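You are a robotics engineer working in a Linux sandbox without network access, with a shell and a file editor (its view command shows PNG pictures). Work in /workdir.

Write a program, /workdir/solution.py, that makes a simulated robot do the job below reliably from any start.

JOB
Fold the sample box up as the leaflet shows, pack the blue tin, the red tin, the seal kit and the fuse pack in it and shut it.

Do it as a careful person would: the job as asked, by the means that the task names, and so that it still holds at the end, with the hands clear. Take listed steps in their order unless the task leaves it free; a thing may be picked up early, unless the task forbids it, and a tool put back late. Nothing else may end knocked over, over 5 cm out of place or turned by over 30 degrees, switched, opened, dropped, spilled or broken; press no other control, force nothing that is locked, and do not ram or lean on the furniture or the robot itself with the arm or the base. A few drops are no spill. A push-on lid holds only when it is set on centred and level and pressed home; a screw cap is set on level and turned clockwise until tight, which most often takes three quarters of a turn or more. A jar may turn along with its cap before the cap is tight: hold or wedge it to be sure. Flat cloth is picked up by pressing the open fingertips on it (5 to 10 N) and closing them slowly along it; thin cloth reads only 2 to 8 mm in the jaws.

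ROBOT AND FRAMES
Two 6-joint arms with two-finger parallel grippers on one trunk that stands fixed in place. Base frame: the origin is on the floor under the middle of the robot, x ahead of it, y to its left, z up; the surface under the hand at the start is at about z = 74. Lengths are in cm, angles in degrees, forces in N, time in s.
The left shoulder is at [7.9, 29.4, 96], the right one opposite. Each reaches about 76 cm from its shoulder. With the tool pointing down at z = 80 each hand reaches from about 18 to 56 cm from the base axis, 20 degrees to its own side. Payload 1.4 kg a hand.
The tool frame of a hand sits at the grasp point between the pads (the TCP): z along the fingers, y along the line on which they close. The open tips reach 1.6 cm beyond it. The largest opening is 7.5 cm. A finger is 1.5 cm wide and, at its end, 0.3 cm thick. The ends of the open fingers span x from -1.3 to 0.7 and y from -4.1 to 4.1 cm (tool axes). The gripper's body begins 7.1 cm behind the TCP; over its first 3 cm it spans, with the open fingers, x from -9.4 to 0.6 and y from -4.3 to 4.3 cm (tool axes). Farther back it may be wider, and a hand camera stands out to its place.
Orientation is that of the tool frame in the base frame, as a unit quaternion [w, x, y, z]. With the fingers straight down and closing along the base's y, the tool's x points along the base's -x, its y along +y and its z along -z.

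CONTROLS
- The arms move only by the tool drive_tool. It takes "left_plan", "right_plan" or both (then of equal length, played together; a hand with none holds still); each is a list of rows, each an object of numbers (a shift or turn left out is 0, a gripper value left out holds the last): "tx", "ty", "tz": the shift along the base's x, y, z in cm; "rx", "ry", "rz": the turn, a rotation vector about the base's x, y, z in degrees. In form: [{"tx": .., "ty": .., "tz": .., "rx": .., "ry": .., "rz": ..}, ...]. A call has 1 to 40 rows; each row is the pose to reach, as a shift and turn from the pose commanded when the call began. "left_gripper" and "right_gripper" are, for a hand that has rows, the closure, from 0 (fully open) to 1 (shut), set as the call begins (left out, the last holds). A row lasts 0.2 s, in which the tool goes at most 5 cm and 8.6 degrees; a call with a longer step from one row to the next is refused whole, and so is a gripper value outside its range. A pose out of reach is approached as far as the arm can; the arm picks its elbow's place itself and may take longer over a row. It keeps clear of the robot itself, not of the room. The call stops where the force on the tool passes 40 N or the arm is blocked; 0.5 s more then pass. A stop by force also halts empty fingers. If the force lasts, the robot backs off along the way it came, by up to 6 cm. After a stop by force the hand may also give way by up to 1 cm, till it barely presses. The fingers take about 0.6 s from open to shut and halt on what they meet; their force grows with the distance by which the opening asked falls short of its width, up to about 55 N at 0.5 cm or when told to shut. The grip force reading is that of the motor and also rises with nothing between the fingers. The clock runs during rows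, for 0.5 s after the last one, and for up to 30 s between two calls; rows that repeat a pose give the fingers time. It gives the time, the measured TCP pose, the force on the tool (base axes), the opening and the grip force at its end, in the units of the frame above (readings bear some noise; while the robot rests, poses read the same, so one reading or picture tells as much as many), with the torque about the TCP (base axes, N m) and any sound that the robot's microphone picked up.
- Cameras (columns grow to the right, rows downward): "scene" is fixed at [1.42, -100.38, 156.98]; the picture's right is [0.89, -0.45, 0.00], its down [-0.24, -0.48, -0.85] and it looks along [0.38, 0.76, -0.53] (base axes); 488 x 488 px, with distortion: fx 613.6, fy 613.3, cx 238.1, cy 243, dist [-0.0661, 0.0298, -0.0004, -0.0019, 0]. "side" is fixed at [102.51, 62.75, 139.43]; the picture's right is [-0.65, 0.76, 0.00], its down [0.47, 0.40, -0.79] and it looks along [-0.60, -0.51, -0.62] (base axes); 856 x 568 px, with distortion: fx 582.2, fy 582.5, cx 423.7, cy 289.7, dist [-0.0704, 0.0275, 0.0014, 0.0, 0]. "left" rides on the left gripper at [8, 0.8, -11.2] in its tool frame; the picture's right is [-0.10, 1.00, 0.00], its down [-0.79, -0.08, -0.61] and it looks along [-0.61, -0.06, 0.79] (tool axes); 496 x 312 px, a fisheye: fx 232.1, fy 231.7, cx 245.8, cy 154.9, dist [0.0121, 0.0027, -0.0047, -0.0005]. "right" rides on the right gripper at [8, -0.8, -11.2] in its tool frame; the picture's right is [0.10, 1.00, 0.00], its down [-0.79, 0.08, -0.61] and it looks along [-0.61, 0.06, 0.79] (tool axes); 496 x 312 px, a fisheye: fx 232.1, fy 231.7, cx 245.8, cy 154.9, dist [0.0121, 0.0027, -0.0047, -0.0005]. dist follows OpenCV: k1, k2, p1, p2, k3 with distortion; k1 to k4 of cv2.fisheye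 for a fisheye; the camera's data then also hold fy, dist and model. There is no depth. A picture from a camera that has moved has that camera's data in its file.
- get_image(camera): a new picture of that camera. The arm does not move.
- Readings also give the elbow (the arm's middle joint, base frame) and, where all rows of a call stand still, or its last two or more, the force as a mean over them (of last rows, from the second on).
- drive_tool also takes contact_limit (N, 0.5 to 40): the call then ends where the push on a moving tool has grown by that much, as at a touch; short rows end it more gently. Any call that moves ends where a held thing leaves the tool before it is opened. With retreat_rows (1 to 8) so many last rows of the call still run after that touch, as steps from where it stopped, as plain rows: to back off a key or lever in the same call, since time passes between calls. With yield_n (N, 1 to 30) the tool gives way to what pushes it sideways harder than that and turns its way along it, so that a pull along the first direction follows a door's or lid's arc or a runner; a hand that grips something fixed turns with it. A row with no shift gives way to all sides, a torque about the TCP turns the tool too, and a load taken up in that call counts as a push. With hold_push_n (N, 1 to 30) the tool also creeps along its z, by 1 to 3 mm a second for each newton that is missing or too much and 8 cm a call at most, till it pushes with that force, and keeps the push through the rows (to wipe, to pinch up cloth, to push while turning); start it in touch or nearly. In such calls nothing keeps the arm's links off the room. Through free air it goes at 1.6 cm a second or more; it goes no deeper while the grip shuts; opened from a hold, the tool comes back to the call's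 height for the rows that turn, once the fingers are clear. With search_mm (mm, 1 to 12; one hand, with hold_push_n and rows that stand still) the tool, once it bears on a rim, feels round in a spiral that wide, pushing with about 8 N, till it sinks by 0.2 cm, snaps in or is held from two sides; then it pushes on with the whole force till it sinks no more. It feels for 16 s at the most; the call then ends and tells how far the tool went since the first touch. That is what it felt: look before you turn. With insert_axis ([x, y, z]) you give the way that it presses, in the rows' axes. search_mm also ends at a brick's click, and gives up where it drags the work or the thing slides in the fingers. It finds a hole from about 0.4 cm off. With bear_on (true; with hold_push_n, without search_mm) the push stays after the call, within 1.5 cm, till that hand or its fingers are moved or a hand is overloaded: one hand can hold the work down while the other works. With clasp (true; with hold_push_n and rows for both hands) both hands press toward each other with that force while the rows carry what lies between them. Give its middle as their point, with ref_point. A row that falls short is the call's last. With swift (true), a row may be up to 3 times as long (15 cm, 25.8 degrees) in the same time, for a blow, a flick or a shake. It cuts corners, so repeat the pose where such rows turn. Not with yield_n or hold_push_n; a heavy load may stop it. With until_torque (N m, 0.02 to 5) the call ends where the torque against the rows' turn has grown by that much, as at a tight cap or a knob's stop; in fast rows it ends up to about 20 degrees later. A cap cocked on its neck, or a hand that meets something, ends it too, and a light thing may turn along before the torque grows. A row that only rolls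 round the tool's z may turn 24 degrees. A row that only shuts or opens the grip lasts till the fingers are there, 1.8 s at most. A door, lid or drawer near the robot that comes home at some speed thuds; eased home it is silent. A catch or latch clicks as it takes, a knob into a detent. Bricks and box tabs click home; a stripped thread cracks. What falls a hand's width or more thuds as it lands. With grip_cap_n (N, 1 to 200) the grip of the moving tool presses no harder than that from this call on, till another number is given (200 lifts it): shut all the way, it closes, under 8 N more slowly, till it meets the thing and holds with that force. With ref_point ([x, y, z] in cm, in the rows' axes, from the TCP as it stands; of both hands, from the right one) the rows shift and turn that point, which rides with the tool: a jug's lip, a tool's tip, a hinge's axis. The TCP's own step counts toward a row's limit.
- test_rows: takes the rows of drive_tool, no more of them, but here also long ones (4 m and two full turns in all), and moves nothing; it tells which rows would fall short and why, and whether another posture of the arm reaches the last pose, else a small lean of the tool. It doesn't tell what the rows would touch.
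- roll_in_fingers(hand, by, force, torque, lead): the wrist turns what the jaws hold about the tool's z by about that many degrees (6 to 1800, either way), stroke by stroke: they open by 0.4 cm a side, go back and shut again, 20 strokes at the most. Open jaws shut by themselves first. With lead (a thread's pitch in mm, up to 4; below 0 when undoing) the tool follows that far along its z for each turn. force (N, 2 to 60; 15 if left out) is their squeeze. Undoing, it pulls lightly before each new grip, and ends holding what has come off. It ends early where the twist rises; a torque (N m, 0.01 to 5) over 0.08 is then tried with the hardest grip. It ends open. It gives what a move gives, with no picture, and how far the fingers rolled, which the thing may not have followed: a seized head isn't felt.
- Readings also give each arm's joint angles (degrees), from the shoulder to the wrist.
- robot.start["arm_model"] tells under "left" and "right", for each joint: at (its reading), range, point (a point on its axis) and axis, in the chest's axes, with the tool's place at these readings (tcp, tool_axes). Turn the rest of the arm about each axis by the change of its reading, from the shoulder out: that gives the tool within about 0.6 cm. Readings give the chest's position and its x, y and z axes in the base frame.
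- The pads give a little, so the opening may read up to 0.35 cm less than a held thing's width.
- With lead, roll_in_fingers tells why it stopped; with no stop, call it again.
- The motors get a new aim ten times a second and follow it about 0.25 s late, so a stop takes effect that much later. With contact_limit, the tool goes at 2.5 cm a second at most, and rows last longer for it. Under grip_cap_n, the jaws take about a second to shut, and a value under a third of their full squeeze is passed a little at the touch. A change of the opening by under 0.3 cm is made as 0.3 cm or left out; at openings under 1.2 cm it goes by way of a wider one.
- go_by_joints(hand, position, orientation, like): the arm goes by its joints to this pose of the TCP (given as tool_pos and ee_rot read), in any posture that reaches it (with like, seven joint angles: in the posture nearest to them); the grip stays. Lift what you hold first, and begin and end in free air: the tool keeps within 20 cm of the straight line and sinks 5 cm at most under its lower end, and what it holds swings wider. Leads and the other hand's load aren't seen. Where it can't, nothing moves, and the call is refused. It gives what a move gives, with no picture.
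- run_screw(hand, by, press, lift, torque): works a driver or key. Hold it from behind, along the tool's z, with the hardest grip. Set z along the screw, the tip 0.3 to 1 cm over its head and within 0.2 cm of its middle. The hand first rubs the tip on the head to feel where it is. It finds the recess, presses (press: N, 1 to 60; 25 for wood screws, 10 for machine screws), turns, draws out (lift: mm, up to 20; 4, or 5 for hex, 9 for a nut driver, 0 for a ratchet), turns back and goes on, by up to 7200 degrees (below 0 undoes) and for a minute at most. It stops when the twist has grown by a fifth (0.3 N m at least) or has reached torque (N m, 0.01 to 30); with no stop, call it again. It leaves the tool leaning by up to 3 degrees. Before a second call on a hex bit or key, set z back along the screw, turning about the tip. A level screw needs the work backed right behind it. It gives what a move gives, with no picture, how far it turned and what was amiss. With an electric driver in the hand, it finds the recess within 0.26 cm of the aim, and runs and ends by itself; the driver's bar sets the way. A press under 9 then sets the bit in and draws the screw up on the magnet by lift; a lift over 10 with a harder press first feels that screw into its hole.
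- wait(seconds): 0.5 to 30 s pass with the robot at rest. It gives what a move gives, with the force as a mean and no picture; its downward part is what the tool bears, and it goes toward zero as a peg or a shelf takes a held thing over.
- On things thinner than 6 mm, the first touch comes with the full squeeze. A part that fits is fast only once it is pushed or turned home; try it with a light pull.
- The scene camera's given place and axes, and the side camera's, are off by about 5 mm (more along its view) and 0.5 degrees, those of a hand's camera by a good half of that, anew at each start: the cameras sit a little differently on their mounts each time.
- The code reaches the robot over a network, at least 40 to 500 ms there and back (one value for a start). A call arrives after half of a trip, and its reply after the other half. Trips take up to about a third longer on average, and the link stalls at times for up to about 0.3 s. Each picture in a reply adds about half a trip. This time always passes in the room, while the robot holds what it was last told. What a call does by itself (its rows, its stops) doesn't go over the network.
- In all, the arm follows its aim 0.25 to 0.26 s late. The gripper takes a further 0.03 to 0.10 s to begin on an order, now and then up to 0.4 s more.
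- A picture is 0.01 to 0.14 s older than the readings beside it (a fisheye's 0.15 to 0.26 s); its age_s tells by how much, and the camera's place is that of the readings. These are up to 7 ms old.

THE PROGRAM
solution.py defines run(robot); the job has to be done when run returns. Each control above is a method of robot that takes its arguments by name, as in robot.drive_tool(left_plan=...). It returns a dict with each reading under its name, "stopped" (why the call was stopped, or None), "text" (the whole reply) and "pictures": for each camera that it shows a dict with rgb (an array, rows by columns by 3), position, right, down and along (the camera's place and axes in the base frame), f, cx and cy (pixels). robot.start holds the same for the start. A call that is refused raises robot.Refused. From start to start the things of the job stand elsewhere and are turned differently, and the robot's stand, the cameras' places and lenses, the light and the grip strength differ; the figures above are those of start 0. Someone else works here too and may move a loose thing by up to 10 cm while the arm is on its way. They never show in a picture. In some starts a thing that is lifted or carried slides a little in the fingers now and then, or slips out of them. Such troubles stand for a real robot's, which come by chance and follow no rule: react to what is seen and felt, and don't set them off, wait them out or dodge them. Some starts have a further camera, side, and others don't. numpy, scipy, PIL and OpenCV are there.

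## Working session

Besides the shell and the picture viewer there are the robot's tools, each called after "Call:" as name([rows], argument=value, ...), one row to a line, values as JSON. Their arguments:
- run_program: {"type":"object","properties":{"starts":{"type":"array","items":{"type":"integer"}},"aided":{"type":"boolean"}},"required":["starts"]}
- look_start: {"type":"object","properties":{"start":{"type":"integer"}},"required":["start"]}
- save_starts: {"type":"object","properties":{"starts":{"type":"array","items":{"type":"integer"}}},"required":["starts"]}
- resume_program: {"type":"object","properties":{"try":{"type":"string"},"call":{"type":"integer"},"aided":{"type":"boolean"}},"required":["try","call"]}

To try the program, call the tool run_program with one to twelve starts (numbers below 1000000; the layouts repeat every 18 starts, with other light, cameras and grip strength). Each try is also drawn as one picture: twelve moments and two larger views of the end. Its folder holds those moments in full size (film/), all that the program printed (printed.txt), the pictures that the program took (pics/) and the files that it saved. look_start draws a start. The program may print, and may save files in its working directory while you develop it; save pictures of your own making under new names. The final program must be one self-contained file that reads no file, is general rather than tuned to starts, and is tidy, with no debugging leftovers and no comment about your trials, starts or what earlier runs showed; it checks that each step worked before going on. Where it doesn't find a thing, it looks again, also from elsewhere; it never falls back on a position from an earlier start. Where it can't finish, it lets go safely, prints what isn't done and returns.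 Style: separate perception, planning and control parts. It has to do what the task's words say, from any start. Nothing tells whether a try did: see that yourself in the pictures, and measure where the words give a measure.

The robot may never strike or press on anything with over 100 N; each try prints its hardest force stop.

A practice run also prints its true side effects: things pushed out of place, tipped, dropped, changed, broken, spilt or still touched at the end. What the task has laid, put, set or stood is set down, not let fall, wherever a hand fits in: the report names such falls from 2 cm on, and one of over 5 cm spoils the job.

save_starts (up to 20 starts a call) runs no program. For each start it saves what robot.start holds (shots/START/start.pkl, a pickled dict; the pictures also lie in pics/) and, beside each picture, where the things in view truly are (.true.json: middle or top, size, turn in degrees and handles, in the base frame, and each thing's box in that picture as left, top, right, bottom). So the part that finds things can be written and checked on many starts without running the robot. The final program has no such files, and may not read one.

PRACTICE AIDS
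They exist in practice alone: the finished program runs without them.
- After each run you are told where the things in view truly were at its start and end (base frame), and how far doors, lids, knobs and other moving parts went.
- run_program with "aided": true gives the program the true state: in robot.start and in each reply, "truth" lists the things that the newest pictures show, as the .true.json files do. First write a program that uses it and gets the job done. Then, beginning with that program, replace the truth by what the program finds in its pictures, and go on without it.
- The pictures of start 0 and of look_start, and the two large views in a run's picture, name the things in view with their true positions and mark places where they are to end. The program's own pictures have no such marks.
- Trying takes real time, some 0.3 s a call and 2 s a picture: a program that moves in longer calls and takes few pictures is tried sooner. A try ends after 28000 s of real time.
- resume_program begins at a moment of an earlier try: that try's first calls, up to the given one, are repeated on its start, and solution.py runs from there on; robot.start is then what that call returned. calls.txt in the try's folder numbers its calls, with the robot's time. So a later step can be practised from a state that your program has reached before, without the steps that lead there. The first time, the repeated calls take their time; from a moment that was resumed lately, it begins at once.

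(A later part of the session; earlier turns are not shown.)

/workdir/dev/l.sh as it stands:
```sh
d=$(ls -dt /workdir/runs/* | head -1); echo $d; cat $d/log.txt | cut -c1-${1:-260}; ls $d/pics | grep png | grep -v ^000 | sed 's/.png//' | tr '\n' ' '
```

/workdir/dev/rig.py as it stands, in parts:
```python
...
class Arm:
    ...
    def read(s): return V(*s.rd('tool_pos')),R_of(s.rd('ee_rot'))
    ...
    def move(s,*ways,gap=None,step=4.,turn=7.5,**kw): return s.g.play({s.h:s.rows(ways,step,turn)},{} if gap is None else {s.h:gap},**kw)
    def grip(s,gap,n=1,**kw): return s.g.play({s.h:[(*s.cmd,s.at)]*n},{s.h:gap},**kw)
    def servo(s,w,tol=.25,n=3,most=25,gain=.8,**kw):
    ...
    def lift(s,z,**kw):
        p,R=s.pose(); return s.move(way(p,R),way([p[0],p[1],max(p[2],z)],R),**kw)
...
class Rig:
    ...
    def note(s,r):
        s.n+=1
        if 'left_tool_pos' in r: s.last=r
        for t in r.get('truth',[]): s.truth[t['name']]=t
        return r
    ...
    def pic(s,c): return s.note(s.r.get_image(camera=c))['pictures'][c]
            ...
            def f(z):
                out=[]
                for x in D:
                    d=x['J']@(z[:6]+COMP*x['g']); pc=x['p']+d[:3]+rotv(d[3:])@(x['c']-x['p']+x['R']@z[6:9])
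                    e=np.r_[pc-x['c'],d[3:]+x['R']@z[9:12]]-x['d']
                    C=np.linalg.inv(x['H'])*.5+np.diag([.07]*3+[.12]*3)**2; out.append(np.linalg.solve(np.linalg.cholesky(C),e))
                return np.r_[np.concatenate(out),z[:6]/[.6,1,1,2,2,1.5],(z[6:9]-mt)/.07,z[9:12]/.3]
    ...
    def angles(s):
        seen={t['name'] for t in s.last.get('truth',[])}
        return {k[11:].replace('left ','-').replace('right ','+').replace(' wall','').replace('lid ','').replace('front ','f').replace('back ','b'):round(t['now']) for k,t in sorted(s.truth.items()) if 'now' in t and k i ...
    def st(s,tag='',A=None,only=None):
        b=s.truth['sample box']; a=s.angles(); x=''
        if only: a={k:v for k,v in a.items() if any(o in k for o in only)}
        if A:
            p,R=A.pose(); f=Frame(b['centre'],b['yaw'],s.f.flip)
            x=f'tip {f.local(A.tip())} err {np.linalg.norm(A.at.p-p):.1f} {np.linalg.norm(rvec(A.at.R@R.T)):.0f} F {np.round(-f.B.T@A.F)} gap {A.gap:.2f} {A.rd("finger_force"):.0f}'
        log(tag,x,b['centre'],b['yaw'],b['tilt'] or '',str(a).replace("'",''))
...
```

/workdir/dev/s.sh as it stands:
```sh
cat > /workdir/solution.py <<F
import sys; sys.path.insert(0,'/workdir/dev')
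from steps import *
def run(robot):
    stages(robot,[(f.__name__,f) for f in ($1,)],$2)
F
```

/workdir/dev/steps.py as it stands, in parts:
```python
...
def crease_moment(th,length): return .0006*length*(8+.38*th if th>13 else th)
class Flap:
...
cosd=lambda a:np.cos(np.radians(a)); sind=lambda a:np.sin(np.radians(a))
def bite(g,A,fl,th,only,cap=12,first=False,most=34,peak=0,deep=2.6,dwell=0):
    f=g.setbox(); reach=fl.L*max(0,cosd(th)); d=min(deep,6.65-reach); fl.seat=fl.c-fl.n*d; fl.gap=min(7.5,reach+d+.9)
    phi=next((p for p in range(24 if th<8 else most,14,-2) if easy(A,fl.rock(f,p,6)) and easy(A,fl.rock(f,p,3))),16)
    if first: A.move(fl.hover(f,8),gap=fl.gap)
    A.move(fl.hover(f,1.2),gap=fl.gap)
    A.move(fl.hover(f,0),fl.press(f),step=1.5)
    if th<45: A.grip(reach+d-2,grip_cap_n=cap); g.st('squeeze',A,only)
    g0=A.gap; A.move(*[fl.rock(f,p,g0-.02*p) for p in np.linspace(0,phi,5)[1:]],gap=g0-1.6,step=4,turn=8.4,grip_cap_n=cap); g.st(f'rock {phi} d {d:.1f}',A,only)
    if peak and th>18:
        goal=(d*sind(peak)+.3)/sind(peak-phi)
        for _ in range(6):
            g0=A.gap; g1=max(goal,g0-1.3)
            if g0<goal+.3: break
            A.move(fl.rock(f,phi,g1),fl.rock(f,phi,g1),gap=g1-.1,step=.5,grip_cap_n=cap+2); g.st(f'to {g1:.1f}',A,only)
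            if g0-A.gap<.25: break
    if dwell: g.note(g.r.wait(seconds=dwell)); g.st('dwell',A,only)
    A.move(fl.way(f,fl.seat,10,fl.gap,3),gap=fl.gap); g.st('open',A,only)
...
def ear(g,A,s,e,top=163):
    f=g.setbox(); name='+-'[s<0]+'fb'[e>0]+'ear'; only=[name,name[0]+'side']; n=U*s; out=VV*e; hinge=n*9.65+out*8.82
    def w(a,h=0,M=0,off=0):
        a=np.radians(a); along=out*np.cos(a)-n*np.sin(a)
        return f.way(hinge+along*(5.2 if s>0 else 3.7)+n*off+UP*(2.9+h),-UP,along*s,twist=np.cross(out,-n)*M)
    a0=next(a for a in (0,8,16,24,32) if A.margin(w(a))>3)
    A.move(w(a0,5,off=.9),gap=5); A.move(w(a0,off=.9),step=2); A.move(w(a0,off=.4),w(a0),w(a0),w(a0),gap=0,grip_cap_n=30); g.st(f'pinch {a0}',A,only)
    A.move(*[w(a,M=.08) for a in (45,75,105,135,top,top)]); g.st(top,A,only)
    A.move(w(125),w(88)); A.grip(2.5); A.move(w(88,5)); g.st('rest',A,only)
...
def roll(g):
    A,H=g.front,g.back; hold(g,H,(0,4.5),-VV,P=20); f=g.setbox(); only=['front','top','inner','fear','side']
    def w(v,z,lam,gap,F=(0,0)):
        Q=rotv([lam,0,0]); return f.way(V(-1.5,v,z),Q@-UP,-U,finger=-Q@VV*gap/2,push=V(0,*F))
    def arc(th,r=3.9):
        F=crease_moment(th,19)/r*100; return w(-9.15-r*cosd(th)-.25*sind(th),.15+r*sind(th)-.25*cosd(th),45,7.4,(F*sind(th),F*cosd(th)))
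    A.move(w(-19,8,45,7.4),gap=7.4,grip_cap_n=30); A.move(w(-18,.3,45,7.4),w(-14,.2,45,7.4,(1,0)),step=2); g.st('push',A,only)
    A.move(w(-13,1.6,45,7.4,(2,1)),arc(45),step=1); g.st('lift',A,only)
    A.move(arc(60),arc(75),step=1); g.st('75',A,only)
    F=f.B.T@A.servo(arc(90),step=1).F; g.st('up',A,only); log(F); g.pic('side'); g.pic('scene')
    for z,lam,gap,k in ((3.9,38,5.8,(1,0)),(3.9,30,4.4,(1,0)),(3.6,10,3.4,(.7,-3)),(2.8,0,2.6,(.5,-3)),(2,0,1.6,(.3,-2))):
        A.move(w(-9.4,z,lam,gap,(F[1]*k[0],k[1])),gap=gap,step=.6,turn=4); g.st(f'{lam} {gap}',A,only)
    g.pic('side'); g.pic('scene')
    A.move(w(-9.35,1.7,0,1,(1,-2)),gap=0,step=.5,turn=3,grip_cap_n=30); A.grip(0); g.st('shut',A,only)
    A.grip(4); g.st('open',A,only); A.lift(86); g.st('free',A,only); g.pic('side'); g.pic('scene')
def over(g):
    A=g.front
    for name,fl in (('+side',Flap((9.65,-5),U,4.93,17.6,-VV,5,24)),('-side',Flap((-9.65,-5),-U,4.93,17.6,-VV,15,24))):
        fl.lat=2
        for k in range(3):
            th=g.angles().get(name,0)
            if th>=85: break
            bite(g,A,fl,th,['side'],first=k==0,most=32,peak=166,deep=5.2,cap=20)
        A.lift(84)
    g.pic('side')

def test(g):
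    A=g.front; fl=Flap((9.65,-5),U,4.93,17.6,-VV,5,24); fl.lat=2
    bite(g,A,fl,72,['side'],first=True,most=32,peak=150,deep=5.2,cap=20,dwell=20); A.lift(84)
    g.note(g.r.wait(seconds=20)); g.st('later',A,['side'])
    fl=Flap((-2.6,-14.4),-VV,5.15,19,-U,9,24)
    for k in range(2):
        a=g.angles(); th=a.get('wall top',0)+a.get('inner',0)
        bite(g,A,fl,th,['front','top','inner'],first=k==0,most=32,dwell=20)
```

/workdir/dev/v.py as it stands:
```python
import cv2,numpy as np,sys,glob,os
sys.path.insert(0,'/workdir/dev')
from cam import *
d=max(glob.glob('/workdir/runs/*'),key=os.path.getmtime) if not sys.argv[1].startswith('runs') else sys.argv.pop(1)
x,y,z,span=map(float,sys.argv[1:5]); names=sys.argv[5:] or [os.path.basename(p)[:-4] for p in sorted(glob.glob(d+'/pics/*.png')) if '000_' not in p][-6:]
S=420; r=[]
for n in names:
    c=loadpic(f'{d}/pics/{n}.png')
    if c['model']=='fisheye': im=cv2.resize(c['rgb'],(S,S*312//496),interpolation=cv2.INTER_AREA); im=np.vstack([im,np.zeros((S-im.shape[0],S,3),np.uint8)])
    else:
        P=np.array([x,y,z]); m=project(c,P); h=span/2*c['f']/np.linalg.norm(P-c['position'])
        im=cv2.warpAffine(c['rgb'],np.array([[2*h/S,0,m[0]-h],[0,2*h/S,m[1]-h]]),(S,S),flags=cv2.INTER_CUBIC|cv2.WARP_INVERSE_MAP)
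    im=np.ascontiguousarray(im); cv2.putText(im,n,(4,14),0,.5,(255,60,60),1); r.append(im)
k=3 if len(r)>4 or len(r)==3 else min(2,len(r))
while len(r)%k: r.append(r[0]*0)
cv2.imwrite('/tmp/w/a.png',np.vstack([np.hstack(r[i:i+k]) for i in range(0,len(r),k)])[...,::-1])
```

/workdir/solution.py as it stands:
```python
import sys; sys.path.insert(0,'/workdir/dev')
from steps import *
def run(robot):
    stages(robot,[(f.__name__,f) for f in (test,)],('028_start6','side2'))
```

```bash
cd /workdir; sh dev/l.sh 220 | grep -v ^squeeze | tail -32
```

```text
/workdir/runs/038_start6
== test
rock 26 d 5.1 tip [ 7.17 -4.68  1.55] err 0.6 2 F [ -3.  -1. -24.] gap 5.78 0 [36.8, -3.6, 74.1] -1.0  {-side: 71, +side: 98}
to 4.5 tip [ 6.54 -4.58  1.33] err 0.4 1 F [ -1.  -1. -25.] gap 4.33 0 [36.8, -3.6, 74.1] -1.0  {-side: 71, +side: 117}
to 3.5 tip [ 6.17 -4.54  1.19] err 0.5 1 F [ -2.  -0. -24.] gap 3.46 6 [36.8, -3.6, 74.1] -1.0  {-side: 71, +side: 137}
dwell tip [ 6.15 -4.55  1.2 ] err 0.4 1 F [ -4.  -1. -24.] gap 3.44 4 [36.8, -3.6, 74.1] -1.0  {-side: 71, +side: 137}
open tip [ 8.41 -5.12  0.92] err 0.2 1 F [ 2.  2. -1.] gap 7.43 0 [36.8, -3.6, 74.1] -1.0  {-side: 71, +side: 80}
later tip [ 8.41 -5.23  8.16] err 0.3 0 F [-1.  0.  1.] gap 7.43 0 [36.8, -3.6, 74.2] -1.0  {-side: 71, +side: 80}
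rock 24 d 1.5 tip [ -3.13 -15.73   1.67] err 0.7 1 F [  1.   7. -26.] gap 6.09 10 [36.8, -3.9, 74.2] -1.0  {inner: 19, wall top: 15}
dwell tip [ -3.13 -15.71   1.67] err 0.7 1 F [  2.   6. -25.] gap 6.07 10 [36.8, -3.9, 74.2] -1.0  {inner: 19, wall top: 15}
open tip [ -2.72 -16.75   1.19] err 0.5 2 F [-4. -2. -2.] gap 7.46 0 [36.8, -3.9, 74.2] -1.0  {inner: 6, wall top: 2}
rock 32 d 1.6 tip [ -3.2  -15.32   2.03] err 0.6 1 F [  3.   7. -25.] gap 5.92 8 [36.8, -4.2, 74.2] -1.0  {inner: 37, wall top: 17}
dwell tip [ -3.18 -15.73   1.98] err 0.7 1 F [  1.   5. -24.] gap 5.46 8 [36.8, -3.9, 74.2] -1.0  {inner: 39, wall top: 12}
open tip [ -2.67 -17.03   1.2 ] err 0.5 2 F [-3. -1. -5.] gap 7.43 0 [36.8, -3.9, 74.2] -1.0  {inner: 19, wall top: 4}
ckpt test 89 t 276.8ls: cannot access '/workdir/runs/038_start6/pics': No such file or directory
```

```bash
cd /workdir; python3 - <<'E'
s=open('dev/steps.py').read()
s=s.replace("if dwell: g.note(g.r.wait(seconds=dwell)); g.st('dwell',A,only)","if dwell: [g.note(g.r.wait(seconds=min(30,dwell-t))) for t in range(0,dwell,30)]; g.st(f'dwell {dwell}',A,only)")
i=s.index("def test(g)")
s=s[:i]+'''def test(g):
    A=g.front; fl=Flap((9.65,-5),U,4.93,17.6,-VV,5,24); fl.lat=2
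    for k,d in enumerate((90,0,0)):
        bite(g,A,fl,g.angles()['+side'],['side'],first=k==0,most=32,peak=150,deep=5.2,cap=20,dwell=d)
    A.lift(84)
'''
open('dev/steps.py','w').write(s)
E
```

```text
(no output)
```

Call:
resume_program(try="028_start6", call=66, aided=true)

```text
start 6: the program ran to its end; ended at 278 s after 22 calls; force stops 0; side effects: none; picture: runs/039_start6/film.png
truly, at the start (base frame, cm): sample box middle [39.1, -6.4, 74.1], turned 10.0 degrees; blue tin middle [49.8, -34.0, 74.9], turned -15.0 degrees; sample box inside top [39.0, -6.2, 74.3], turned 10.0 degrees; red tin middle [41.3, -41.3, 74.9], turned -170.0 degrees; seal kit middle [56.4, 25.5, 74.9], turned 14.0 degrees; fuse pack middle [43.1, 35.6, 74.9], turned 116.0 degrees; sample box inner wall middle [41.9, -23.3, 74.1], turned to 0.0 degrees (shut 90.0, open 0.0); sample box back wall middle [37.1, 5.1, 74.1], turned to -0.0 degrees (shut 90.0, open 0.0); sample box lid middle [35.3, 16.0, 74.1], turned to 0.0 degrees (shut 90.0, open 0.0); sample box wall top middle [41.4, -20.6, 74.1], turned to -0.0 degrees (shut 90.0, open 0.0); sample box left lid wing middle [24.3, 14.5, 74.1], turned to 0.0 degrees (shut 90.0, open 0.0); sample box front wall middle [41.0, -17.9, 74.1], turned to -0.0 degrees (shut 90.0, open 0.0); sample box left back ear middle [25.2, 3.0, 74.1], turned to 0.0 degrees (shut 90.0, open 0.0); sample box left front ear middle [29.1, -20.0, 74.1], turned to -0.0 degrees (shut 90.0, open 0.0); sample box right lid wing middle [46.2, 18.2, 74.1], turned to 0.0 degrees (shut 90.0, open 0.0); sample box lid flap middle [33.5, 26.5, 74.1], turned to 0.0 degrees (shut 90.0, open 0.0)
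truly, at the end (base frame, cm): sample box middle [36.8, -3.5, 74.2], turned -1.0 degrees; blue tin middle [49.8, -34.0, 74.9], turned -15.0 degrees; sample box inside top [36.8, -3.4, 74.3], turned -1.0 degrees; red tin middle [41.3, -41.3, 74.9], turned -170.0 degrees; seal kit middle [56.7, 25.8, 74.9], turned 15.0 degrees; fuse pack middle [43.1, 35.6, 74.9], turned 116.0 degrees; sample box right side middle [46.9, -3.7, 76.6], turned to 81.0 degrees (shut 90.0, open 0.0); sample box right front ear middle [46.6, -15.5, 76.6], turned to 0.3 degrees (shut 90.0, open 0.0); sample box front wall middle [36.6, -15.2, 74.2], turned to 0.1 degrees (shut 90.0, open 0.0); sample box wall top middle [36.6, -18.0, 74.2], turned to -0.0 degrees (shut 90.0, open 0.0); sample box inner wall middle [36.5, -20.7, 74.2], turned to -0.0 degrees (shut 90.0, open 0.0); sample box right back ear middle [47.1, 7.8, 76.6], turned to 0.3 degrees (shut 90.0, open 0.0); sample box left side middle [26.4, -3.4, 76.5], turned to 71.3 degrees (shut 90.0, open 0.0); sample box back wall middle [37.0, 8.1, 74.2], turned to -0.0 degrees (shut 90.0, open 0.0); sample box left front ear middle [26.1, -15.1, 76.5], turned to -0.8 degrees (shut 90.0, open 0.0); sample box lid flap middle [37.4, 29.8, 74.2], turned to 0.0 degrees (shut 90.0, open 0.0)
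truly, parts that move: sample box inner wall turns from 90 (shut) to 0 (open) degrees: 0 at the start, 0 to 0 on the way, -0 at the end; sample box back wall turns from 90 (shut) to 0 (open) degrees: -0 at the start, -0 to -0 on the way, -0 at the end; sample box lid turns from 90 (shut) to 0 (open) degrees: 0 at the start, 0 to 0 on the way, 0 at the end; sample box wall top turns from 90 (shut) to 0 (open) degrees: -0 at the start, -0 to -0 on the way, -0 at the end; sample box left lid wing turns from 90 (shut) to 0 (open) degrees: 0 at the start, 0 to 0 on the way, 0 at the end; sample box front wall turns from 90 (shut) to 0 (open) degrees: -0 at the start, -0 to 0.1 on the way, 0.1 at the end; sample box left back ear turns from 90 (shut) to 0 (open) degrees: 0 at the start, -0.8 to 0 on the way, -0.8 at the end; sample box left front ear turns from 90 (shut) to 0 (open) degrees: -0 at the start, -0.8 to -0 on the way, -0.8 at the end
ckpt test 88
```

```bash
cd /workdir; sh dev/l.sh 220 | grep -v ^squeeze | tail -32
```

```text
/workdir/runs/039_start6
== test
rock 26 d 5.1 tip [ 7.2  -4.7   1.57] err 0.5 2 F [ -2.  -2. -24.] gap 5.78 0 [36.8, -3.6, 74.1] -1.0  {-side: 71, +side: 98}
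to 4.5 tip [ 6.54 -4.58  1.32] err 0.4 1 F [ -3.  -1. -24.] gap 4.30 0 [36.8, -3.6, 74.1] -1.0  {-side: 71, +side: 117}
to 3.5 tip [ 6.19 -4.58  1.18] err 0.4 1 F [ -2.  -0. -24.] gap 3.46 7 [36.8, -3.6, 74.1] -1.0  {-side: 71, +side: 136}
dwell 90 tip [ 6.16 -4.59  1.18] err 0.4 1 F [ -1.  -0. -24.] gap 3.40 3 [36.8, -3.6, 74.1] -1.0  {-side: 71, +side: 137}
open tip [ 8.35 -5.04  0.93] err 0.1 1 F [ 6.  5. -4.] gap 7.46 0 [36.8, -3.6, 74.2] -1.0  {-side: 71, +side: 80}
rock 26 d 5.2 tip [ 6.68 -4.41  1.39] err 0.8 3 F [ -2.  -1. -25.] gap 5.19 0 [36.8, -3.6, 74.1] -1.0  {-side: 71, +side: 108}
to 3.9 tip [ 6.05 -4.42  1.2 ] err 0.6 2 F [ -2.  -2. -24.] gap 3.78 2 [36.8, -3.5, 74.1] -1.0  {-side: 71, +side: 135}
open tip [ 7.94 -4.97  0.86] err 0.1 1 F [ 7.  3. -4.] gap 6.97 0 [36.8, -3.5, 74.1] -1.0  {-side: 71, +side: 80}
rock 26 d 5.2 tip [ 6.6  -4.45  1.43] err 0.7 3 F [ -2.  -2. -24.] gap 5.25 0 [36.9, -3.6, 74.1] -1.0  {-side: 71, +side: 108}
to 4.0 tip [ 5.96 -4.41  1.19] err 0.6 2 F [ -2.  -2. -26.] gap 3.84 1 [36.9, -3.5, 74.1] -1.0  {-side: 71, +side: 135}
to 3.5 tip [ 5.95 -4.39  1.16] err 0.6 2 F [ -1.  -1. -23.] gap 3.51 5 [36.9, -3.5, 74.1] -1.0  {-side: 71, +side: 139}
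open tip [ 7.76 -5.08  0.93] err 0.1 0 F [ 6.  3. -2.] gap 6.99 0 [36.8, -3.5, 74.2] -1.0  {-side: 71, +side: 81}
ckpt test 88 t 277.5ls: cannot access '/workdir/runs/039_start6/pics': No such file or directory
```

```bash
cd /workdir; python3 - <<'E'
s=open('dev/steps.py').read()
s=s.replace("deep=2.6,dwell=0):","deep=2.6,dwell=5):").replace("; g.st(f'dwell {dwell}',A,only)","")
s=s.replace("A.move(w(a0,5,off=.9),gap=5); A.move(w(a0,off=.9),step=2); A.move(w(a0,off=.4),","A.move(w(a0,5,off=.3),gap=5); A.move(w(a0,off=.3),step=2); A.move(w(a0,off=.15),")
s=s.replace("def arc(th,r=3.9):\n        F=crease_moment(th,19)/r*100;","def arc(th,r=3.3):\n        F=.7*crease_moment(th,19)/r*100;").replace("(F*sind(th),F*cosd(th))","(F*sind(th),F*cosd(th)*.5)")
i=s.index("    F=f.B.T@A.servo(arc(90)"); j=s.index("def over(g)")
s=s[:i]+'''    A.move(arc(90),step=1); g.st('90',A,only)
    for F in (14,18): A.move(w(-9.4,3.4,45,7.4,(F,0))); g.st(F,A,only)
    g.pic('side'); g.pic('scene')
'''+s[j:]
open('dev/steps.py','w').write(s)
E
sh dev/s.sh ears,fprise,roll "('037_start6','over')"
```

```text
(no output)
```

Call:
resume_program(try="037_start6", call=112, aided=true)

```text
start 6: the program ran to its end; ended at 454 s after 96 calls; force stops 0; side effects: sample box is still touched; sample box front is still touched; picture: runs/040_start6/film.png
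truly, at the start (base frame, cm): sample box middle [39.1, -6.4, 74.1], turned 10.0 degrees; blue tin middle [49.8, -34.0, 74.9], turned -15.0 degrees; sample box inside top [39.0, -6.2, 74.3], turned 10.0 degrees; red tin middle [41.3, -41.3, 74.9], turned -170.0 degrees; seal kit middle [56.4, 25.5, 74.9], turned 14.0 degrees; fuse pack middle [43.1, 35.6, 74.9], turned 116.0 degrees; sample box inner wall middle [41.9, -23.3, 74.1], turned to 0.0 degrees (shut 90.0, open 0.0); sample box back wall middle [37.1, 5.1, 74.1], turned to -0.0 degrees (shut 90.0, open 0.0); sample box lid middle [35.3, 16.0, 74.1], turned to 0.0 degrees (shut 90.0, open 0.0); sample box wall top middle [41.4, -20.6, 74.1], turned to -0.0 degrees (shut 90.0, open 0.0); sample box left lid wing middle [24.3, 14.5, 74.1], turned to 0.0 degrees (shut 90.0, open 0.0); sample box front wall middle [41.0, -17.9, 74.1], turned to -0.0 degrees (shut 90.0, open 0.0); sample box left back ear middle [25.2, 3.0, 74.1], turned to 0.0 degrees (shut 90.0, open 0.0); sample box left front ear middle [29.1, -20.0, 74.1], turned to -0.0 degrees (shut 90.0, open 0.0); sample box right lid wing middle [46.2, 18.2, 74.1], turned to 0.0 degrees (shut 90.0, open 0.0); sample box lid flap middle [33.5, 26.5, 74.1], turned to 0.0 degrees (shut 90.0, open 0.0)
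truly, at the end (base frame, cm): sample box middle [35.9, -3.8, 74.2], turned -1.0 degrees; blue tin middle [49.8, -34.0, 74.9], turned -15.0 degrees; sample box inside top [35.9, -3.6, 74.3], turned -1.0 degrees; red tin middle [41.3, -41.3, 74.9], turned -170.0 degrees; seal kit middle [56.7, 25.8, 74.9], turned 15.0 degrees; fuse pack middle [43.1, 35.6, 74.9], turned 116.0 degrees; sample box wall top middle [35.6, -12.7, 79.4], turned to 9.3 degrees (shut 90.0, open 0.0); sample box inner wall middle [35.7, -10.3, 79.3], turned to 89.1 degrees (shut 90.0, open 0.0); sample box front wall middle [35.6, -12.9, 76.7], turned to 92.0 degrees (shut 90.0, open 0.0); sample box back wall middle [36.1, 7.8, 74.1], turned to 0.2 degrees (shut 90.0, open 0.0); sample box left back ear middle [28.9, 5.4, 76.9], turned to 85.0 degrees (shut 90.0, open 0.0); sample box left front ear middle [28.4, -11.2, 76.9], turned to 114.3 degrees (shut 90.0, open 0.0); sample box right back ear middle [43.3, 5.1, 76.9], turned to 83.6 degrees (shut 90.0, open 0.0); sample box right front ear middle [42.8, -12.0, 77.0], turned to 105.0 degrees (shut 90.0, open 0.0); sample box left side middle [26.0, -3.6, 76.6], turned to 84.3 degrees (shut 90.0, open 0.0); sample box right side middle [45.8, -4.1, 76.6], turned to 82.4 degrees (shut 90.0, open 0.0)
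truly, parts that move: sample box inner wall turns from 90 (shut) to 0 (open) degrees: 0 at the start, 0 to 150.3 on the way, 89.1 at the end; sample box back wall turns from 90 (shut) to 0 (open) degrees: -0 at the start, -2.8 to 0.3 on the way, 0.2 at the end; sample box lid turns from 90 (shut) to 0 (open) degrees: 0 at the start, 0 to 2.3 on the way, 0 at the end; sample box wall top turns from 90 (shut) to 0 (open) degrees: -0 at the start, -0.1 to 25.6 on the way, 9.3 at the end; sample box left lid wing turns from 90 (shut) to 0 (open) degrees: 0 at the start, 0 to 0.1 on the way, 0.1 at the end; sample box front wall turns from 90 (shut) to 0 (open) degrees: -0 at the start, -2.4 to 92 on the way, 92 at the end; sample box left back ear turns from 90 (shut) to 0 (open) degrees: 0 at the start, -28.2 to 163 on the way, 85 at the end; sample box left front ear turns from 90 (shut) to 0 (open) degrees: -0 at the start, -28.1 to 161.8 on the way, 114.3 at the end
ckpt ears 150
ckpt fprise 197
ckpt roll 208
```

```bash
cd /workdir; sh dev/l.sh 220 | grep -v '^squeeze\|^pinch' | sed 's/tip.*\] -\?[0-9.]* / /' | head -48;  sh dev/l.sh 220 | tail -9
```

```text
/workdir/runs/040_start6
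== ears
hold   {}
163   {+fear: 158, +side: 89}
rest   {+fear: 84, +side: 84}
163  1 {-fear: 162, -side: 90}
rest   {-fear: 85, -side: 86}
hold   {}
163   {+bear: 159, +side: 89}
rest   {+bear: 84, +side: 84}
163   {-bear: 163, -side: 90}
rest   {-bear: 86, -side: 86}
ckpt ears 150 t 318.1
== fprise
rock 24 d 1.5   {inner: 16, -fear: 85, +fear: 83, wall top: 18}
open   {inner: 3, -fear: 85, +fear: 83, wall top: 4}
rock 24 d 1.5   {inner: 22, -fear: 85, +fear: 83, wall top: 21}
open   {inner: 7, -fear: 85, +fear: 83, wall top: 7}
rock 32 d 1.7   {inner: 36, -fear: 85, +fear: 83, wall top: 26}
open   {inner: 18, -fear: 85, +fear: 83, wall top: 8}
rock 32 d 2.0   {inner: 52, -fear: 84, +fear: 83, wall top: 23}
to 4.2   {inner: 71, -fear: 84, +fear: 83, wall top: 21}
to 2.9   {inner: 89, -fear: 84, +fear: 83, wall top: 23}
to 1.3   {inner: 120, -fear: 84, +fear: 83, wall top: 22}
to 0.9   {inner: 122, -fear: 84, +fear: 83, wall top: 21}
open   {inner: 72, -fear: 84, +fear: 83, wall top: 9}
rock 32 d 4.4   {inner: 96, -fear: 84, +fear: 83, wall top: 14}
to 3.6   {inner: 120, -fear: 84, +fear: 83, wall top: 19}
to 2.0   {inner: 145, -fear: 84, +fear: 83, wall top: 20}
to 1.4   {inner: 150, -fear: 84, +fear: 83, wall top: 20}
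open   {inner: 89, -fear: 84, +fear: 83, wall top: 10}
rock 32 d 1.0   {front: 38, inner: 92, -fear: 84, +fear: 83, wall top: 14}
open   {front: 17, inner: 89, -fear: 84, +fear: 83, wall top: 9}
ckpt fprise 197 t 434.0
== roll
hold   {}
push   {front: 17, inner: 89, -fear: 84, -side: 86, +fear: 83, +side: 84, wall top: 9}
lift   {front: 45, inner: 89, -fear: 84, -side: 86, +fear: 83, +side: 84, wall top: 9}
75   {front: 90, inner: 89, -fear: 91, -side: 85, +fear: 91, +side: 83, wall top: 9}
90   {front: 91, inner: 89, -fear: 103, -side: 85, +fear: 98, +side: 83, wall top: 9}
14   {front: 92, inner: 89, -fear: 111, -side: 84, +fear: 103, +side: 82, wall top: 9}
18   {front: 92, inner: 89, -fear: 114, -side: 84, +fear: 105, +side: 82, wall top: 9}
ckpt roll 208 t 452.6
143_side 164_side 186_side 240_side 250_side 251_scene 
hold tip [-0.46  5.33  0.51] err 0.9 2 F [  2.  -0. -23.] gap 0.00 0 [35.7, -4.8, 74.1] -1.0  {}
push tip [ -1.6  -11.19   2.86] err 0.2 0 F [-5.  3.  4.] gap 7.50 0 [35.7, -4.8, 74.1] -1.0  {front: 17, inner: 89, -fear: 84, -side: 86, +fear: 83, +side: 84, wall top: 9}
lift tip [-1.55 -9.13  5.1 ] err 0.2 1 F [-6.  8.  5.] gap 7.50 1 [35.7, -4.8, 74.1] -1.0  {front: 45, inner: 89, -fear: 84, -side: 86, +fear: 83, +side: 84, wall top: 9}
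75 tip [-1.64 -6.86  6.18] err 0.8 2 F [-1.  7.  2.] gap 7.50 0 [35.7, -4.8, 74.1] -1.0  {front: 90, inner: 89, -fear: 91, -side: 85, +fear: 91, +side: 83, wall top: 9}
90 tip [-1.62 -6.68  6.24] err 0.2 2 F [-3. 12.  2.] gap 7.50 0 [35.7, -4.8, 74.1] -1.0  {front: 91, inner: 89, -fear: 103, -side: 85, +fear: 98, +side: 83, wall top: 9}
14 tip [-1.78 -6.56  6.19] err 0.4 1 F [ 4. 13.  0.] gap 7.50 1 [35.8, -4.7, 74.1] -1.0  {front: 92, inner: 89, -fear: 111, -side: 84, +fear: 103, +side: 82, wall top: 9}
18 tip [-1.86 -6.71  6.42] err 1.1 3 F [2. 9. 6.] gap 7.50 0 [35.9, -3.8, 74.2] -1.0  {front: 92, inner: 89, -fear: 114, -side: 84, +fear: 105, +side: 82, wall top: 9}
ckpt roll 208 t 452.6
143_side 164_side 186_side 240_side 250_side 251_scene 
```

```bash
cd /workdir; python3 - <<'E'
s=open('dev/steps.py').read()
i=s.index("    A.move(arc(60),arc(75),step=1)"); j=s.index("def over(g)")
s=s[:i]+'''    A.move(arc(60),arc(70),step=1); g.st('70',A,only)
    A.move(w(-10,3.4,45,7.4,(6,0))); g.st('up',A,only)
    for z,lam,gap,F in ((3.6,38,6,(5,0)),(3.6,30,4.8,(5,0)),(3.4,16,3.7,(3,-2)),(3,5,2.8,(3,-3)),(2.4,0,1.9,(4,-3))):
        A.move(w(-9.8,z,lam,gap,F),gap=gap,step=.6,turn=4); g.st(f'{lam} {gap}',A,only)
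    g.pic('side'); g.pic('scene')
    A.move(w(-9.5,2,0,1,(5,-2)),gap=0,step=.5,turn=3,grip_cap_n=30); A.grip(0); g.st('shut',A,only)
    A.grip(0,grip_cap_n=60); g.st('hard',A,only)
    A.move(w(-10.2,2,0,3),gap=3); g.st('open',A,only); A.lift(86); g.st('free',A,only); g.pic('side'); g.pic('scene')
'''+s[j:]
open('dev/steps.py','w').write(s)
E
sh dev/s.sh roll "('040_start6','fprise')"
```

```text
(no output)
```

Call:
resume_program(try="040_start6", call=197, aided=true)

```text
start 6: the program ran to its end; ended at 467 s after 21 calls; force stops 0; side effects: sample box is still touched; picture: runs/041_start6/film.png
truly, at the start (base frame, cm): sample box middle [39.1, -6.4, 74.1], turned 10.0 degrees; blue tin middle [49.8, -34.0, 74.9], turned -15.0 degrees; sample box inside top [39.0, -6.2, 74.3], turned 10.0 degrees; red tin middle [41.3, -41.3, 74.9], turned -170.0 degrees; seal kit middle [56.4, 25.5, 74.9], turned 14.0 degrees; fuse pack middle [43.1, 35.6, 74.9], turned 116.0 degrees; sample box inner wall middle [41.9, -23.3, 74.1], turned to 0.0 degrees (shut 90.0, open 0.0); sample box back wall middle [37.1, 5.1, 74.1], turned to -0.0 degrees (shut 90.0, open 0.0); sample box lid middle [35.3, 16.0, 74.1], turned to 0.0 degrees (shut 90.0, open 0.0); sample box wall top middle [41.4, -20.6, 74.1], turned to -0.0 degrees (shut 90.0, open 0.0); sample box left lid wing middle [24.3, 14.5, 74.1], turned to 0.0 degrees (shut 90.0, open 0.0); sample box front wall middle [41.0, -17.9, 74.1], turned to -0.0 degrees (shut 90.0, open 0.0); sample box left back ear middle [25.2, 3.0, 74.1], turned to 0.0 degrees (shut 90.0, open 0.0); sample box left front ear middle [29.1, -20.0, 74.1], turned to -0.0 degrees (shut 90.0, open 0.0);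 sample box right lid wing middle [46.2, 18.2, 74.1], turned to 0.0 degrees (shut 90.0, open 0.0); sample box lid flap middle [33.5, 26.5, 74.1], turned to 0.0 degrees (shut 90.0, open 0.0)
truly, at the end (base frame, cm): sample box middle [35.8, -4.8, 74.1], turned -1.0 degrees; blue tin middle [49.8, -34.0, 74.9], turned -15.0 degrees; sample box inside top [35.8, -4.6, 74.3], turned -1.0 degrees; red tin middle [41.3, -41.3, 74.9], turned -170.0 degrees; seal kit middle [56.7, 25.8, 74.9], turned 15.0 degrees; fuse pack middle [43.1, 35.6, 74.9], turned 116.0 degrees; sample box inner wall middle [35.5, -15.0, 79.6], turned to 89.6 degrees (shut 90.0, open 0.0); sample box back wall middle [36.0, 6.9, 74.2], turned to 0.0 degrees (shut 90.0, open 0.0); sample box left back ear middle [28.9, 4.4, 76.8], turned to 85.1 degrees (shut 90.0, open 0.0); sample box wall top middle [35.5, -17.1, 78.3], turned to 14.4 degrees (shut 90.0, open 0.0); sample box right back ear middle [43.1, 4.2, 76.9], turned to 83.7 degrees (shut 90.0, open 0.0); sample box front wall middle [35.5, -15.5, 76.1], turned to 51.8 degrees (shut 90.0, open 0.0); sample box left front ear middle [28.6, -13.7, 76.8], turned to 84.9 degrees (shut 90.0, open 0.0); sample box left side middle [25.9, -4.6, 76.6], turned to 86.1 degrees (shut 90.0, open 0.0); sample box right front ear middle [42.6, -14.1, 76.9], turned to 83.6 degrees (shut 90.0, open 0.0); sample box right side middle [45.6, -5.0, 76.6], turned to 84.3 degrees (shut 90.0, open 0.0)
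truly, parts that move: sample box inner wall turns from 90 (shut) to 0 (open) degrees: 0 at the start, 0 to 150.3 on the way, 89.6 at the end; sample box back wall turns from 90 (shut) to 0 (open) degrees: -0 at the start, -2.8 to 0.3 on the way, 0 at the end; sample box lid turns from 90 (shut) to 0 (open) degrees: 0 at the start, 0 to 2.3 on the way, 0 at the end; sample box wall top turns from 90 (shut) to 0 (open) degrees: -0 at the start, -0.1 to 32.1 on the way, 14.4 at the end; sample box left lid wing turns from 90 (shut) to 0 (open) degrees: 0 at the start, 0 to 0.1 on the way, 0.1 at the end; sample box front wall turns from 90 (shut) to 0 (open) degrees: -0 at the start, -2.4 to 90.6 on the way, 51.8 at the end; sample box left back ear turns from 90 (shut) to 0 (open) degrees: 0 at the start, -9 to 163 on the way, 85.1 at the end; sample box left front ear turns from 90 (shut) to 0 (open) degrees: -0 at the start, -8.9 to 161.8 on the way, 84.9 at the end
ckpt roll 218
```

```bash
cd /workdir; sh dev/l.sh 220; python3 dev/v.py 36.3 -11 78 26 
```

```text
/workdir/runs/041_start6
== roll
hold tip [-0.45  5.33  0.51] err 0.9 2 F [  1.   1. -24.] gap 0.00 0 [35.7, -4.8, 74.1] -1.0  {}
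push tip [ -1.45 -11.25   2.87] err 0.1 1 F [-4.  3.  2.] gap 7.50 0 [35.7, -4.8, 74.1] -1.0  {front: 17, inner: 89, -fear: 84, -side: 86, +fear: 83, +side: 84, wall top: 9}
lift tip [-1.54 -9.14  5.02] err 0.1 1 F [-6.  7.  6.] gap 7.50 0 [35.7, -4.8, 74.1] -1.0  {front: 45, inner: 89, -fear: 84, -side: 86, +fear: 83, +side: 84, wall top: 9}
70 tip [-1.6  -7.16  6.11] err 0.8 2 F [-2.  5.  2.] gap 7.50 0 [35.7, -4.8, 74.1] -1.0  {front: 85, inner: 89, -fear: 89, -side: 85, +fear: 89, +side: 83, wall top: 9}
up tip [-1.59 -6.97  6.15] err 0.4 1 F [-5.  6.  3.] gap 7.50 0 [35.7, -4.8, 74.1] -1.0  {front: 88, inner: 89, -fear: 89, -side: 85, +fear: 89, +side: 83, wall top: 9}
38 6 tip [-1.57 -7.08  5.61] err 0.4 2 F [1. 5. 1.] gap 6.07 1 [35.7, -4.8, 74.1] -1.0  {front: 91, inner: 89, -fear: 91, -side: 85, +fear: 91, +side: 83, wall top: 9}
30 4.8 tip [-1.59 -7.26  4.95] err 0.4 2 F [ 4.  6. -1.] gap 4.83 1 [35.7, -4.8, 74.1] -1.0  {front: 91, inner: 89, -fear: 91, -side: 85, +fear: 91, +side: 83, wall top: 9}
16 3.7 tip [-1.6  -7.47  4.22] err 0.6 2 F [ 1.  2. -0.] gap 3.86 0 [35.7, -4.8, 74.1] -1.0  {front: 90, inner: 98, -fear: 90, -side: 85, +fear: 90, +side: 83, wall top: 10}
5 2.8 tip [-1.64 -7.89  3.84] err 0.9 2 F [ 7.  6. -7.] gap 2.71 2 [35.7, -4.8, 74.1] -1.0  {front: 90, inner: 112, -fear: 91, -side: 85, +fear: 91, +side: 83, wall top: 15}
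0 1.9 tip [-1.7  -8.12  3.68] err 1.4 3 F [  8.   7. -11.] gap 2.23 25 [35.7, -4.8, 74.1] -1.0  {front: 90, inner: 118, -fear: 90, -side: 85, +fear: 90, +side: 84, wall top: 19}
shut tip [-1.7  -8.43  3.62] err 1.7 2 F [  2.   6. -12.] gap 1.47 26 [35.7, -4.8, 74.1] -1.0  {front: 90, inner: 126, -fear: 90, -side: 86, +fear: 90, +side: 86, wall top: 26}
hard tip [-1.71 -8.51  3.62] err 1.7 2 F [  2.   5. -12.] gap 1.26 57 [35.7, -4.8, 74.1] -1.0  {front: 90, inner: 127, -fear: 90, -side: 87, +fear: 90, +side: 87, wall top: 32}
open tip [-1.28 -8.29  2.67] err 0.8 1 F [-1. -1. -3.] gap 3.00 1 [35.7, -4.8, 74.1] -1.0  {front: 90, inner: 125, -fear: 90, -side: 87, +fear: 90, +side: 87, wall top: 21}
free tip [-1.42 -8.41 10.05] err 0.4 0 F [1. 1. 1.] gap 2.98 0 [35.8, -4.8, 74.1] -1.0  {front: 52, inner: 90, -fear: 85, -side: 86, +fear: 84, +side: 84, wall top: 14}
ckpt roll 218 t 465.3
241_side 255_side 256_scene 262_side 263_scene 
```

View /tmp/w/a.png

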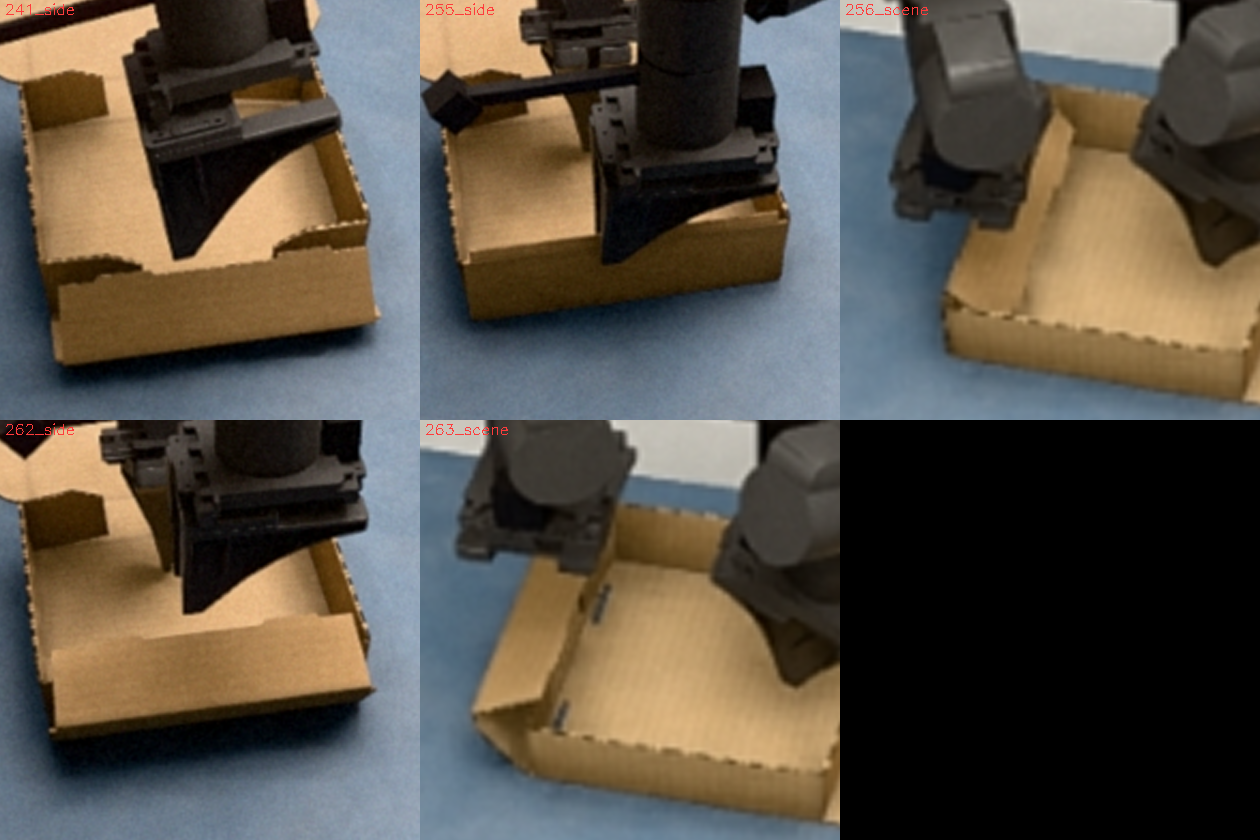

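```bash
cd /workdir; python3 - <<'E'
s=open('dev/steps.py').read()
i=s.index("    for z,lam,gap,F in ((3.6,38"); j=s.index("def over(g)")
s=s[:i]+'''    for z,lam,gap,F in ((3.6,38,6,(5,0)),(3.6,30,4.8,(5,0)),(3.2,16,3.9,(3,-3)),(2,4,3.3,(3,-6)),(1.2,0,3,(4,-6)),(1.0,0,2.2,(5,-6))):
        A.move(w(-9.6,z,lam,gap,F),gap=gap,step=.6,turn=4); g.st(f'{lam} {gap}',A,only)
    A.move(w(-9.4,1,0,1,(5,-6)),gap=0,step=.5,turn=3,grip_cap_n=30); A.grip(0); g.st('shut',A,only)
    A.grip(0,grip_cap_n=60); g.st('hard',A,only); g.pic('side'); g.pic('scene')
    A.move(w(-9.4,1,0,1,(5,-22))); g.st('down',A,only)
    A.move(w(-10.2,1.5,0,3),gap=3); g.st('open',A,only); A.lift(86); g.st('free',A,only); g.pic('side'); g.pic('scene')
'''+s[j:]
open('dev/steps.py','w').write(s)
E
```

```text
(no output)
```

Call:
resume_program(try="040_start6", call=197, aided=true)

```text
start 6: the program ran to its end; ended at 472 s after 23 calls; force stops 0; side effects: none; picture: runs/042_start6/film.png
truly, at the start (base frame, cm): sample box middle [39.1, -6.4, 74.1], turned 10.0 degrees; blue tin middle [49.8, -34.0, 74.9], turned -15.0 degrees; sample box inside top [39.0, -6.2, 74.3], turned 10.0 degrees; red tin middle [41.3, -41.3, 74.9], turned -170.0 degrees; seal kit middle [56.4, 25.5, 74.9], turned 14.0 degrees; fuse pack middle [43.1, 35.6, 74.9], turned 116.0 degrees; sample box inner wall middle [41.9, -23.3, 74.1], turned to 0.0 degrees (shut 90.0, open 0.0); sample box back wall middle [37.1, 5.1, 74.1], turned to -0.0 degrees (shut 90.0, open 0.0); sample box lid middle [35.3, 16.0, 74.1], turned to 0.0 degrees (shut 90.0, open 0.0); sample box wall top middle [41.4, -20.6, 74.1], turned to -0.0 degrees (shut 90.0, open 0.0); sample box left lid wing middle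 [24.3, 14.5, 74.1], turned to 0.0 degrees (shut 90.0, open 0.0); sample box front wall middle [41.0, -17.9, 74.1], turned to -0.0 degrees (shut 90.0, open 0.0); sample box left back ear middle [25.2, 3.0, 74.1], turned to 0.0 degrees (shut 90.0, open 0.0); sample box left front ear middle [29.1, -20.0, 74.1], turned to -0.0 degrees (shut 90.0, open 0.0); sample box right lid wing middle [46.2, 18.2, 74.1], turned to 0.0 degrees (shut 90.0, open 0.0); sample box lid flap middle [33.5, 26.5, 74.1], turned to 0.0 degrees (shut 90.0, open 0.0)
truly, at the end (base frame, cm): sample box middle [35.8, -5.5, 74.2], turned -2.0 degrees; blue tin middle [49.8, -34.0, 74.9], turned -15.0 degrees; sample box inside top [35.8, -5.3, 74.3], turned -2.0 degrees; red tin middle [41.3, -41.3, 74.9], turned -170.0 degrees; seal kit middle [56.7, 25.8, 74.9], turned 15.0 degrees; fuse pack middle [43.1, 35.6, 74.9], turned 116.0 degrees; sample box back wall middle [36.2, 6.1, 74.2], turned to 0.1 degrees (shut 90.0, open 0.0); sample box inner wall middle [35.4, -15.4, 79.2], turned to 88.4 degrees (shut 90.0, open 0.0); sample box left back ear middle [29.0, 3.8, 76.8], turned to 85.0 degrees (shut 90.0, open 0.0); sample box right back ear middle [43.2, 3.4, 76.8], turned to 83.5 degrees (shut 90.0, open 0.0); sample box wall top middle [35.3, -17.7, 78.4], turned to 27.6 degrees (shut 90.0, open 0.0); sample box front wall middle [35.4, -16.2, 76.1], turned to 52.5 degrees (shut 90.0, open 0.0); sample box left front ear middle [28.5, -14.3, 76.8], turned to 85.1 degrees (shut 90.0, open 0.0); sample box left side middle [26.0, -5.1, 76.6], turned to 86.1 degrees (shut 90.0, open 0.0); sample box right front ear middle [42.4, -14.9, 76.8], turned to 84.0 degrees (shut 90.0, open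 0.0); sample box right side middle [45.6, -5.9, 76.6], turned to 85.6 degrees (shut 90.0, open 0.0)
truly, parts that move: sample box inner wall turns from 90 (shut) to 0 (open) degrees: 0 at the start, 0 to 126.2 on the way, 88.4 at the end; sample box back wall turns from 90 (shut) to 0 (open) degrees: -0 at the start, -0.1 to 0.8 on the way, 0.1 at the end; sample box lid turns from 90 (shut) to 0 (open) degrees: 0 at the start, 0 to 0 on the way, 0 at the end; sample box wall top turns from 90 (shut) to 0 (open) degrees: -0 at the start, -0 to 56.9 on the way, 27.6 at the end; sample box left lid wing turns from 90 (shut) to 0 (open) degrees: 0 at the start, 0 to 0 on the way, 0 at the end; sample box front wall turns from 90 (shut) to 0 (open) degrees: -0 at the start, -0 to 90.6 on the way, 52.5 at the end; sample box left back ear turns from 90 (shut) to 0 (open) degrees: 0 at the start, 0 to 85.1 on the way, 85 at the end; sample box left front ear turns from 90 (shut) to 0 (open) degrees: -0 at the start, -0 to 91.7 on the way, 85.1 at the end
ckpt roll 220
```

```bash
cd /workdir; sh dev/l.sh 220 | tail -13; python3 dev/v.py 36.3 -11 78 26 
```

```text
30 4.8 tip [-1.57 -7.25  4.97] err 0.3 1 F [0. 5. 1.] gap 4.85 1 [35.7, -4.8, 74.1] -1.0  {front: 91, inner: 89, -fear: 92, -side: 85, +fear: 91, +side: 83, wall top: 9}
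16 3.9 tip [-1.59 -7.45  3.89] err 0.3 1 F [ 2.  4. -4.] gap 3.91 1 [35.7, -4.8, 74.1] -1.0  {front: 90, inner: 102, -fear: 90, -side: 85, +fear: 90, +side: 83, wall top: 11}
4 3.3 tip [-1.64 -7.63  3.17] err 1.1 2 F [  5.   6. -12.] gap 3.17 3 [35.7, -4.8, 74.1] -1.0  {front: 91, inner: 113, -fear: 91, -side: 85, +fear: 91, +side: 84, wall top: 18}
  TEXT 458.8 ['stopped in row 2 (right hand): the held thing left the tool; the commanded pose is now the measured one']
0 3 tip [-1.59 -7.73  2.46] err 0.0 0 F [0. 0. 0.] gap 2.90 8 [35.7, -4.9, 74.2] -1.0  {front: 90, inner: 120, -fear: 90, -side: 86, +fear: 90, +side: 85, wall top: 24}
0 2.2 tip [-1.71 -8.03  2.28] err 1.4 1 F [  2.   5. -14.] gap 2.31 7 [35.7, -4.8, 74.1] -1.0  {front: 90, inner: 126, -fear: 90, -side: 86, +fear: 90, +side: 86, wall top: 26}
shut tip [-1.71 -8.41  2.18] err 1.3 1 F [  4.   5. -12.] gap 1.45 25 [35.7, -4.8, 74.1] -1.0  {front: 90, inner: 125, -fear: 90, -side: 87, +fear: 90, +side: 87, wall top: 41}
hard tip [-1.71 -8.83  2.05] err 1.1 1 F [  1.   6. -12.] gap 0.82 58 [35.7, -4.7, 74.2] -1.0  {front: 91, inner: 124, -fear: 90, -side: 88, +fear: 90, +side: 88, wall top: 56}
down tip [-1.79 -8.85  2.07] err 1.1 1 F [ -1.   3. -29.] gap 0.82 58 [35.7, -4.7, 74.2] -1.0  {front: 91, inner: 122, -fear: 90, -side: 88, +fear: 90, +side: 88, wall top: 57}
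open tip [-1.01 -7.92  0.82] err 0.8 1 F [1. 0. 3.] gap 3.00 2 [35.5, -5.2, 74.3] -2.0 1 {front: 89, inner: 115, -fear: 90, -side: 88, +fear: 90, +side: 88, wall top: 35}
free tip [-1.14 -7.69  9.81] err 0.6 0 F [0. 0. 3.] gap 2.98 0 [35.8, -5.5, 74.2] -2.0  {front: 53, inner: 88, -fear: 86, -side: 86, +fear: 84, +side: 86, wall top: 28}
ckpt roll 220 t 470.3
242_side 260_side 261_scene 265_side 266_scene 
```

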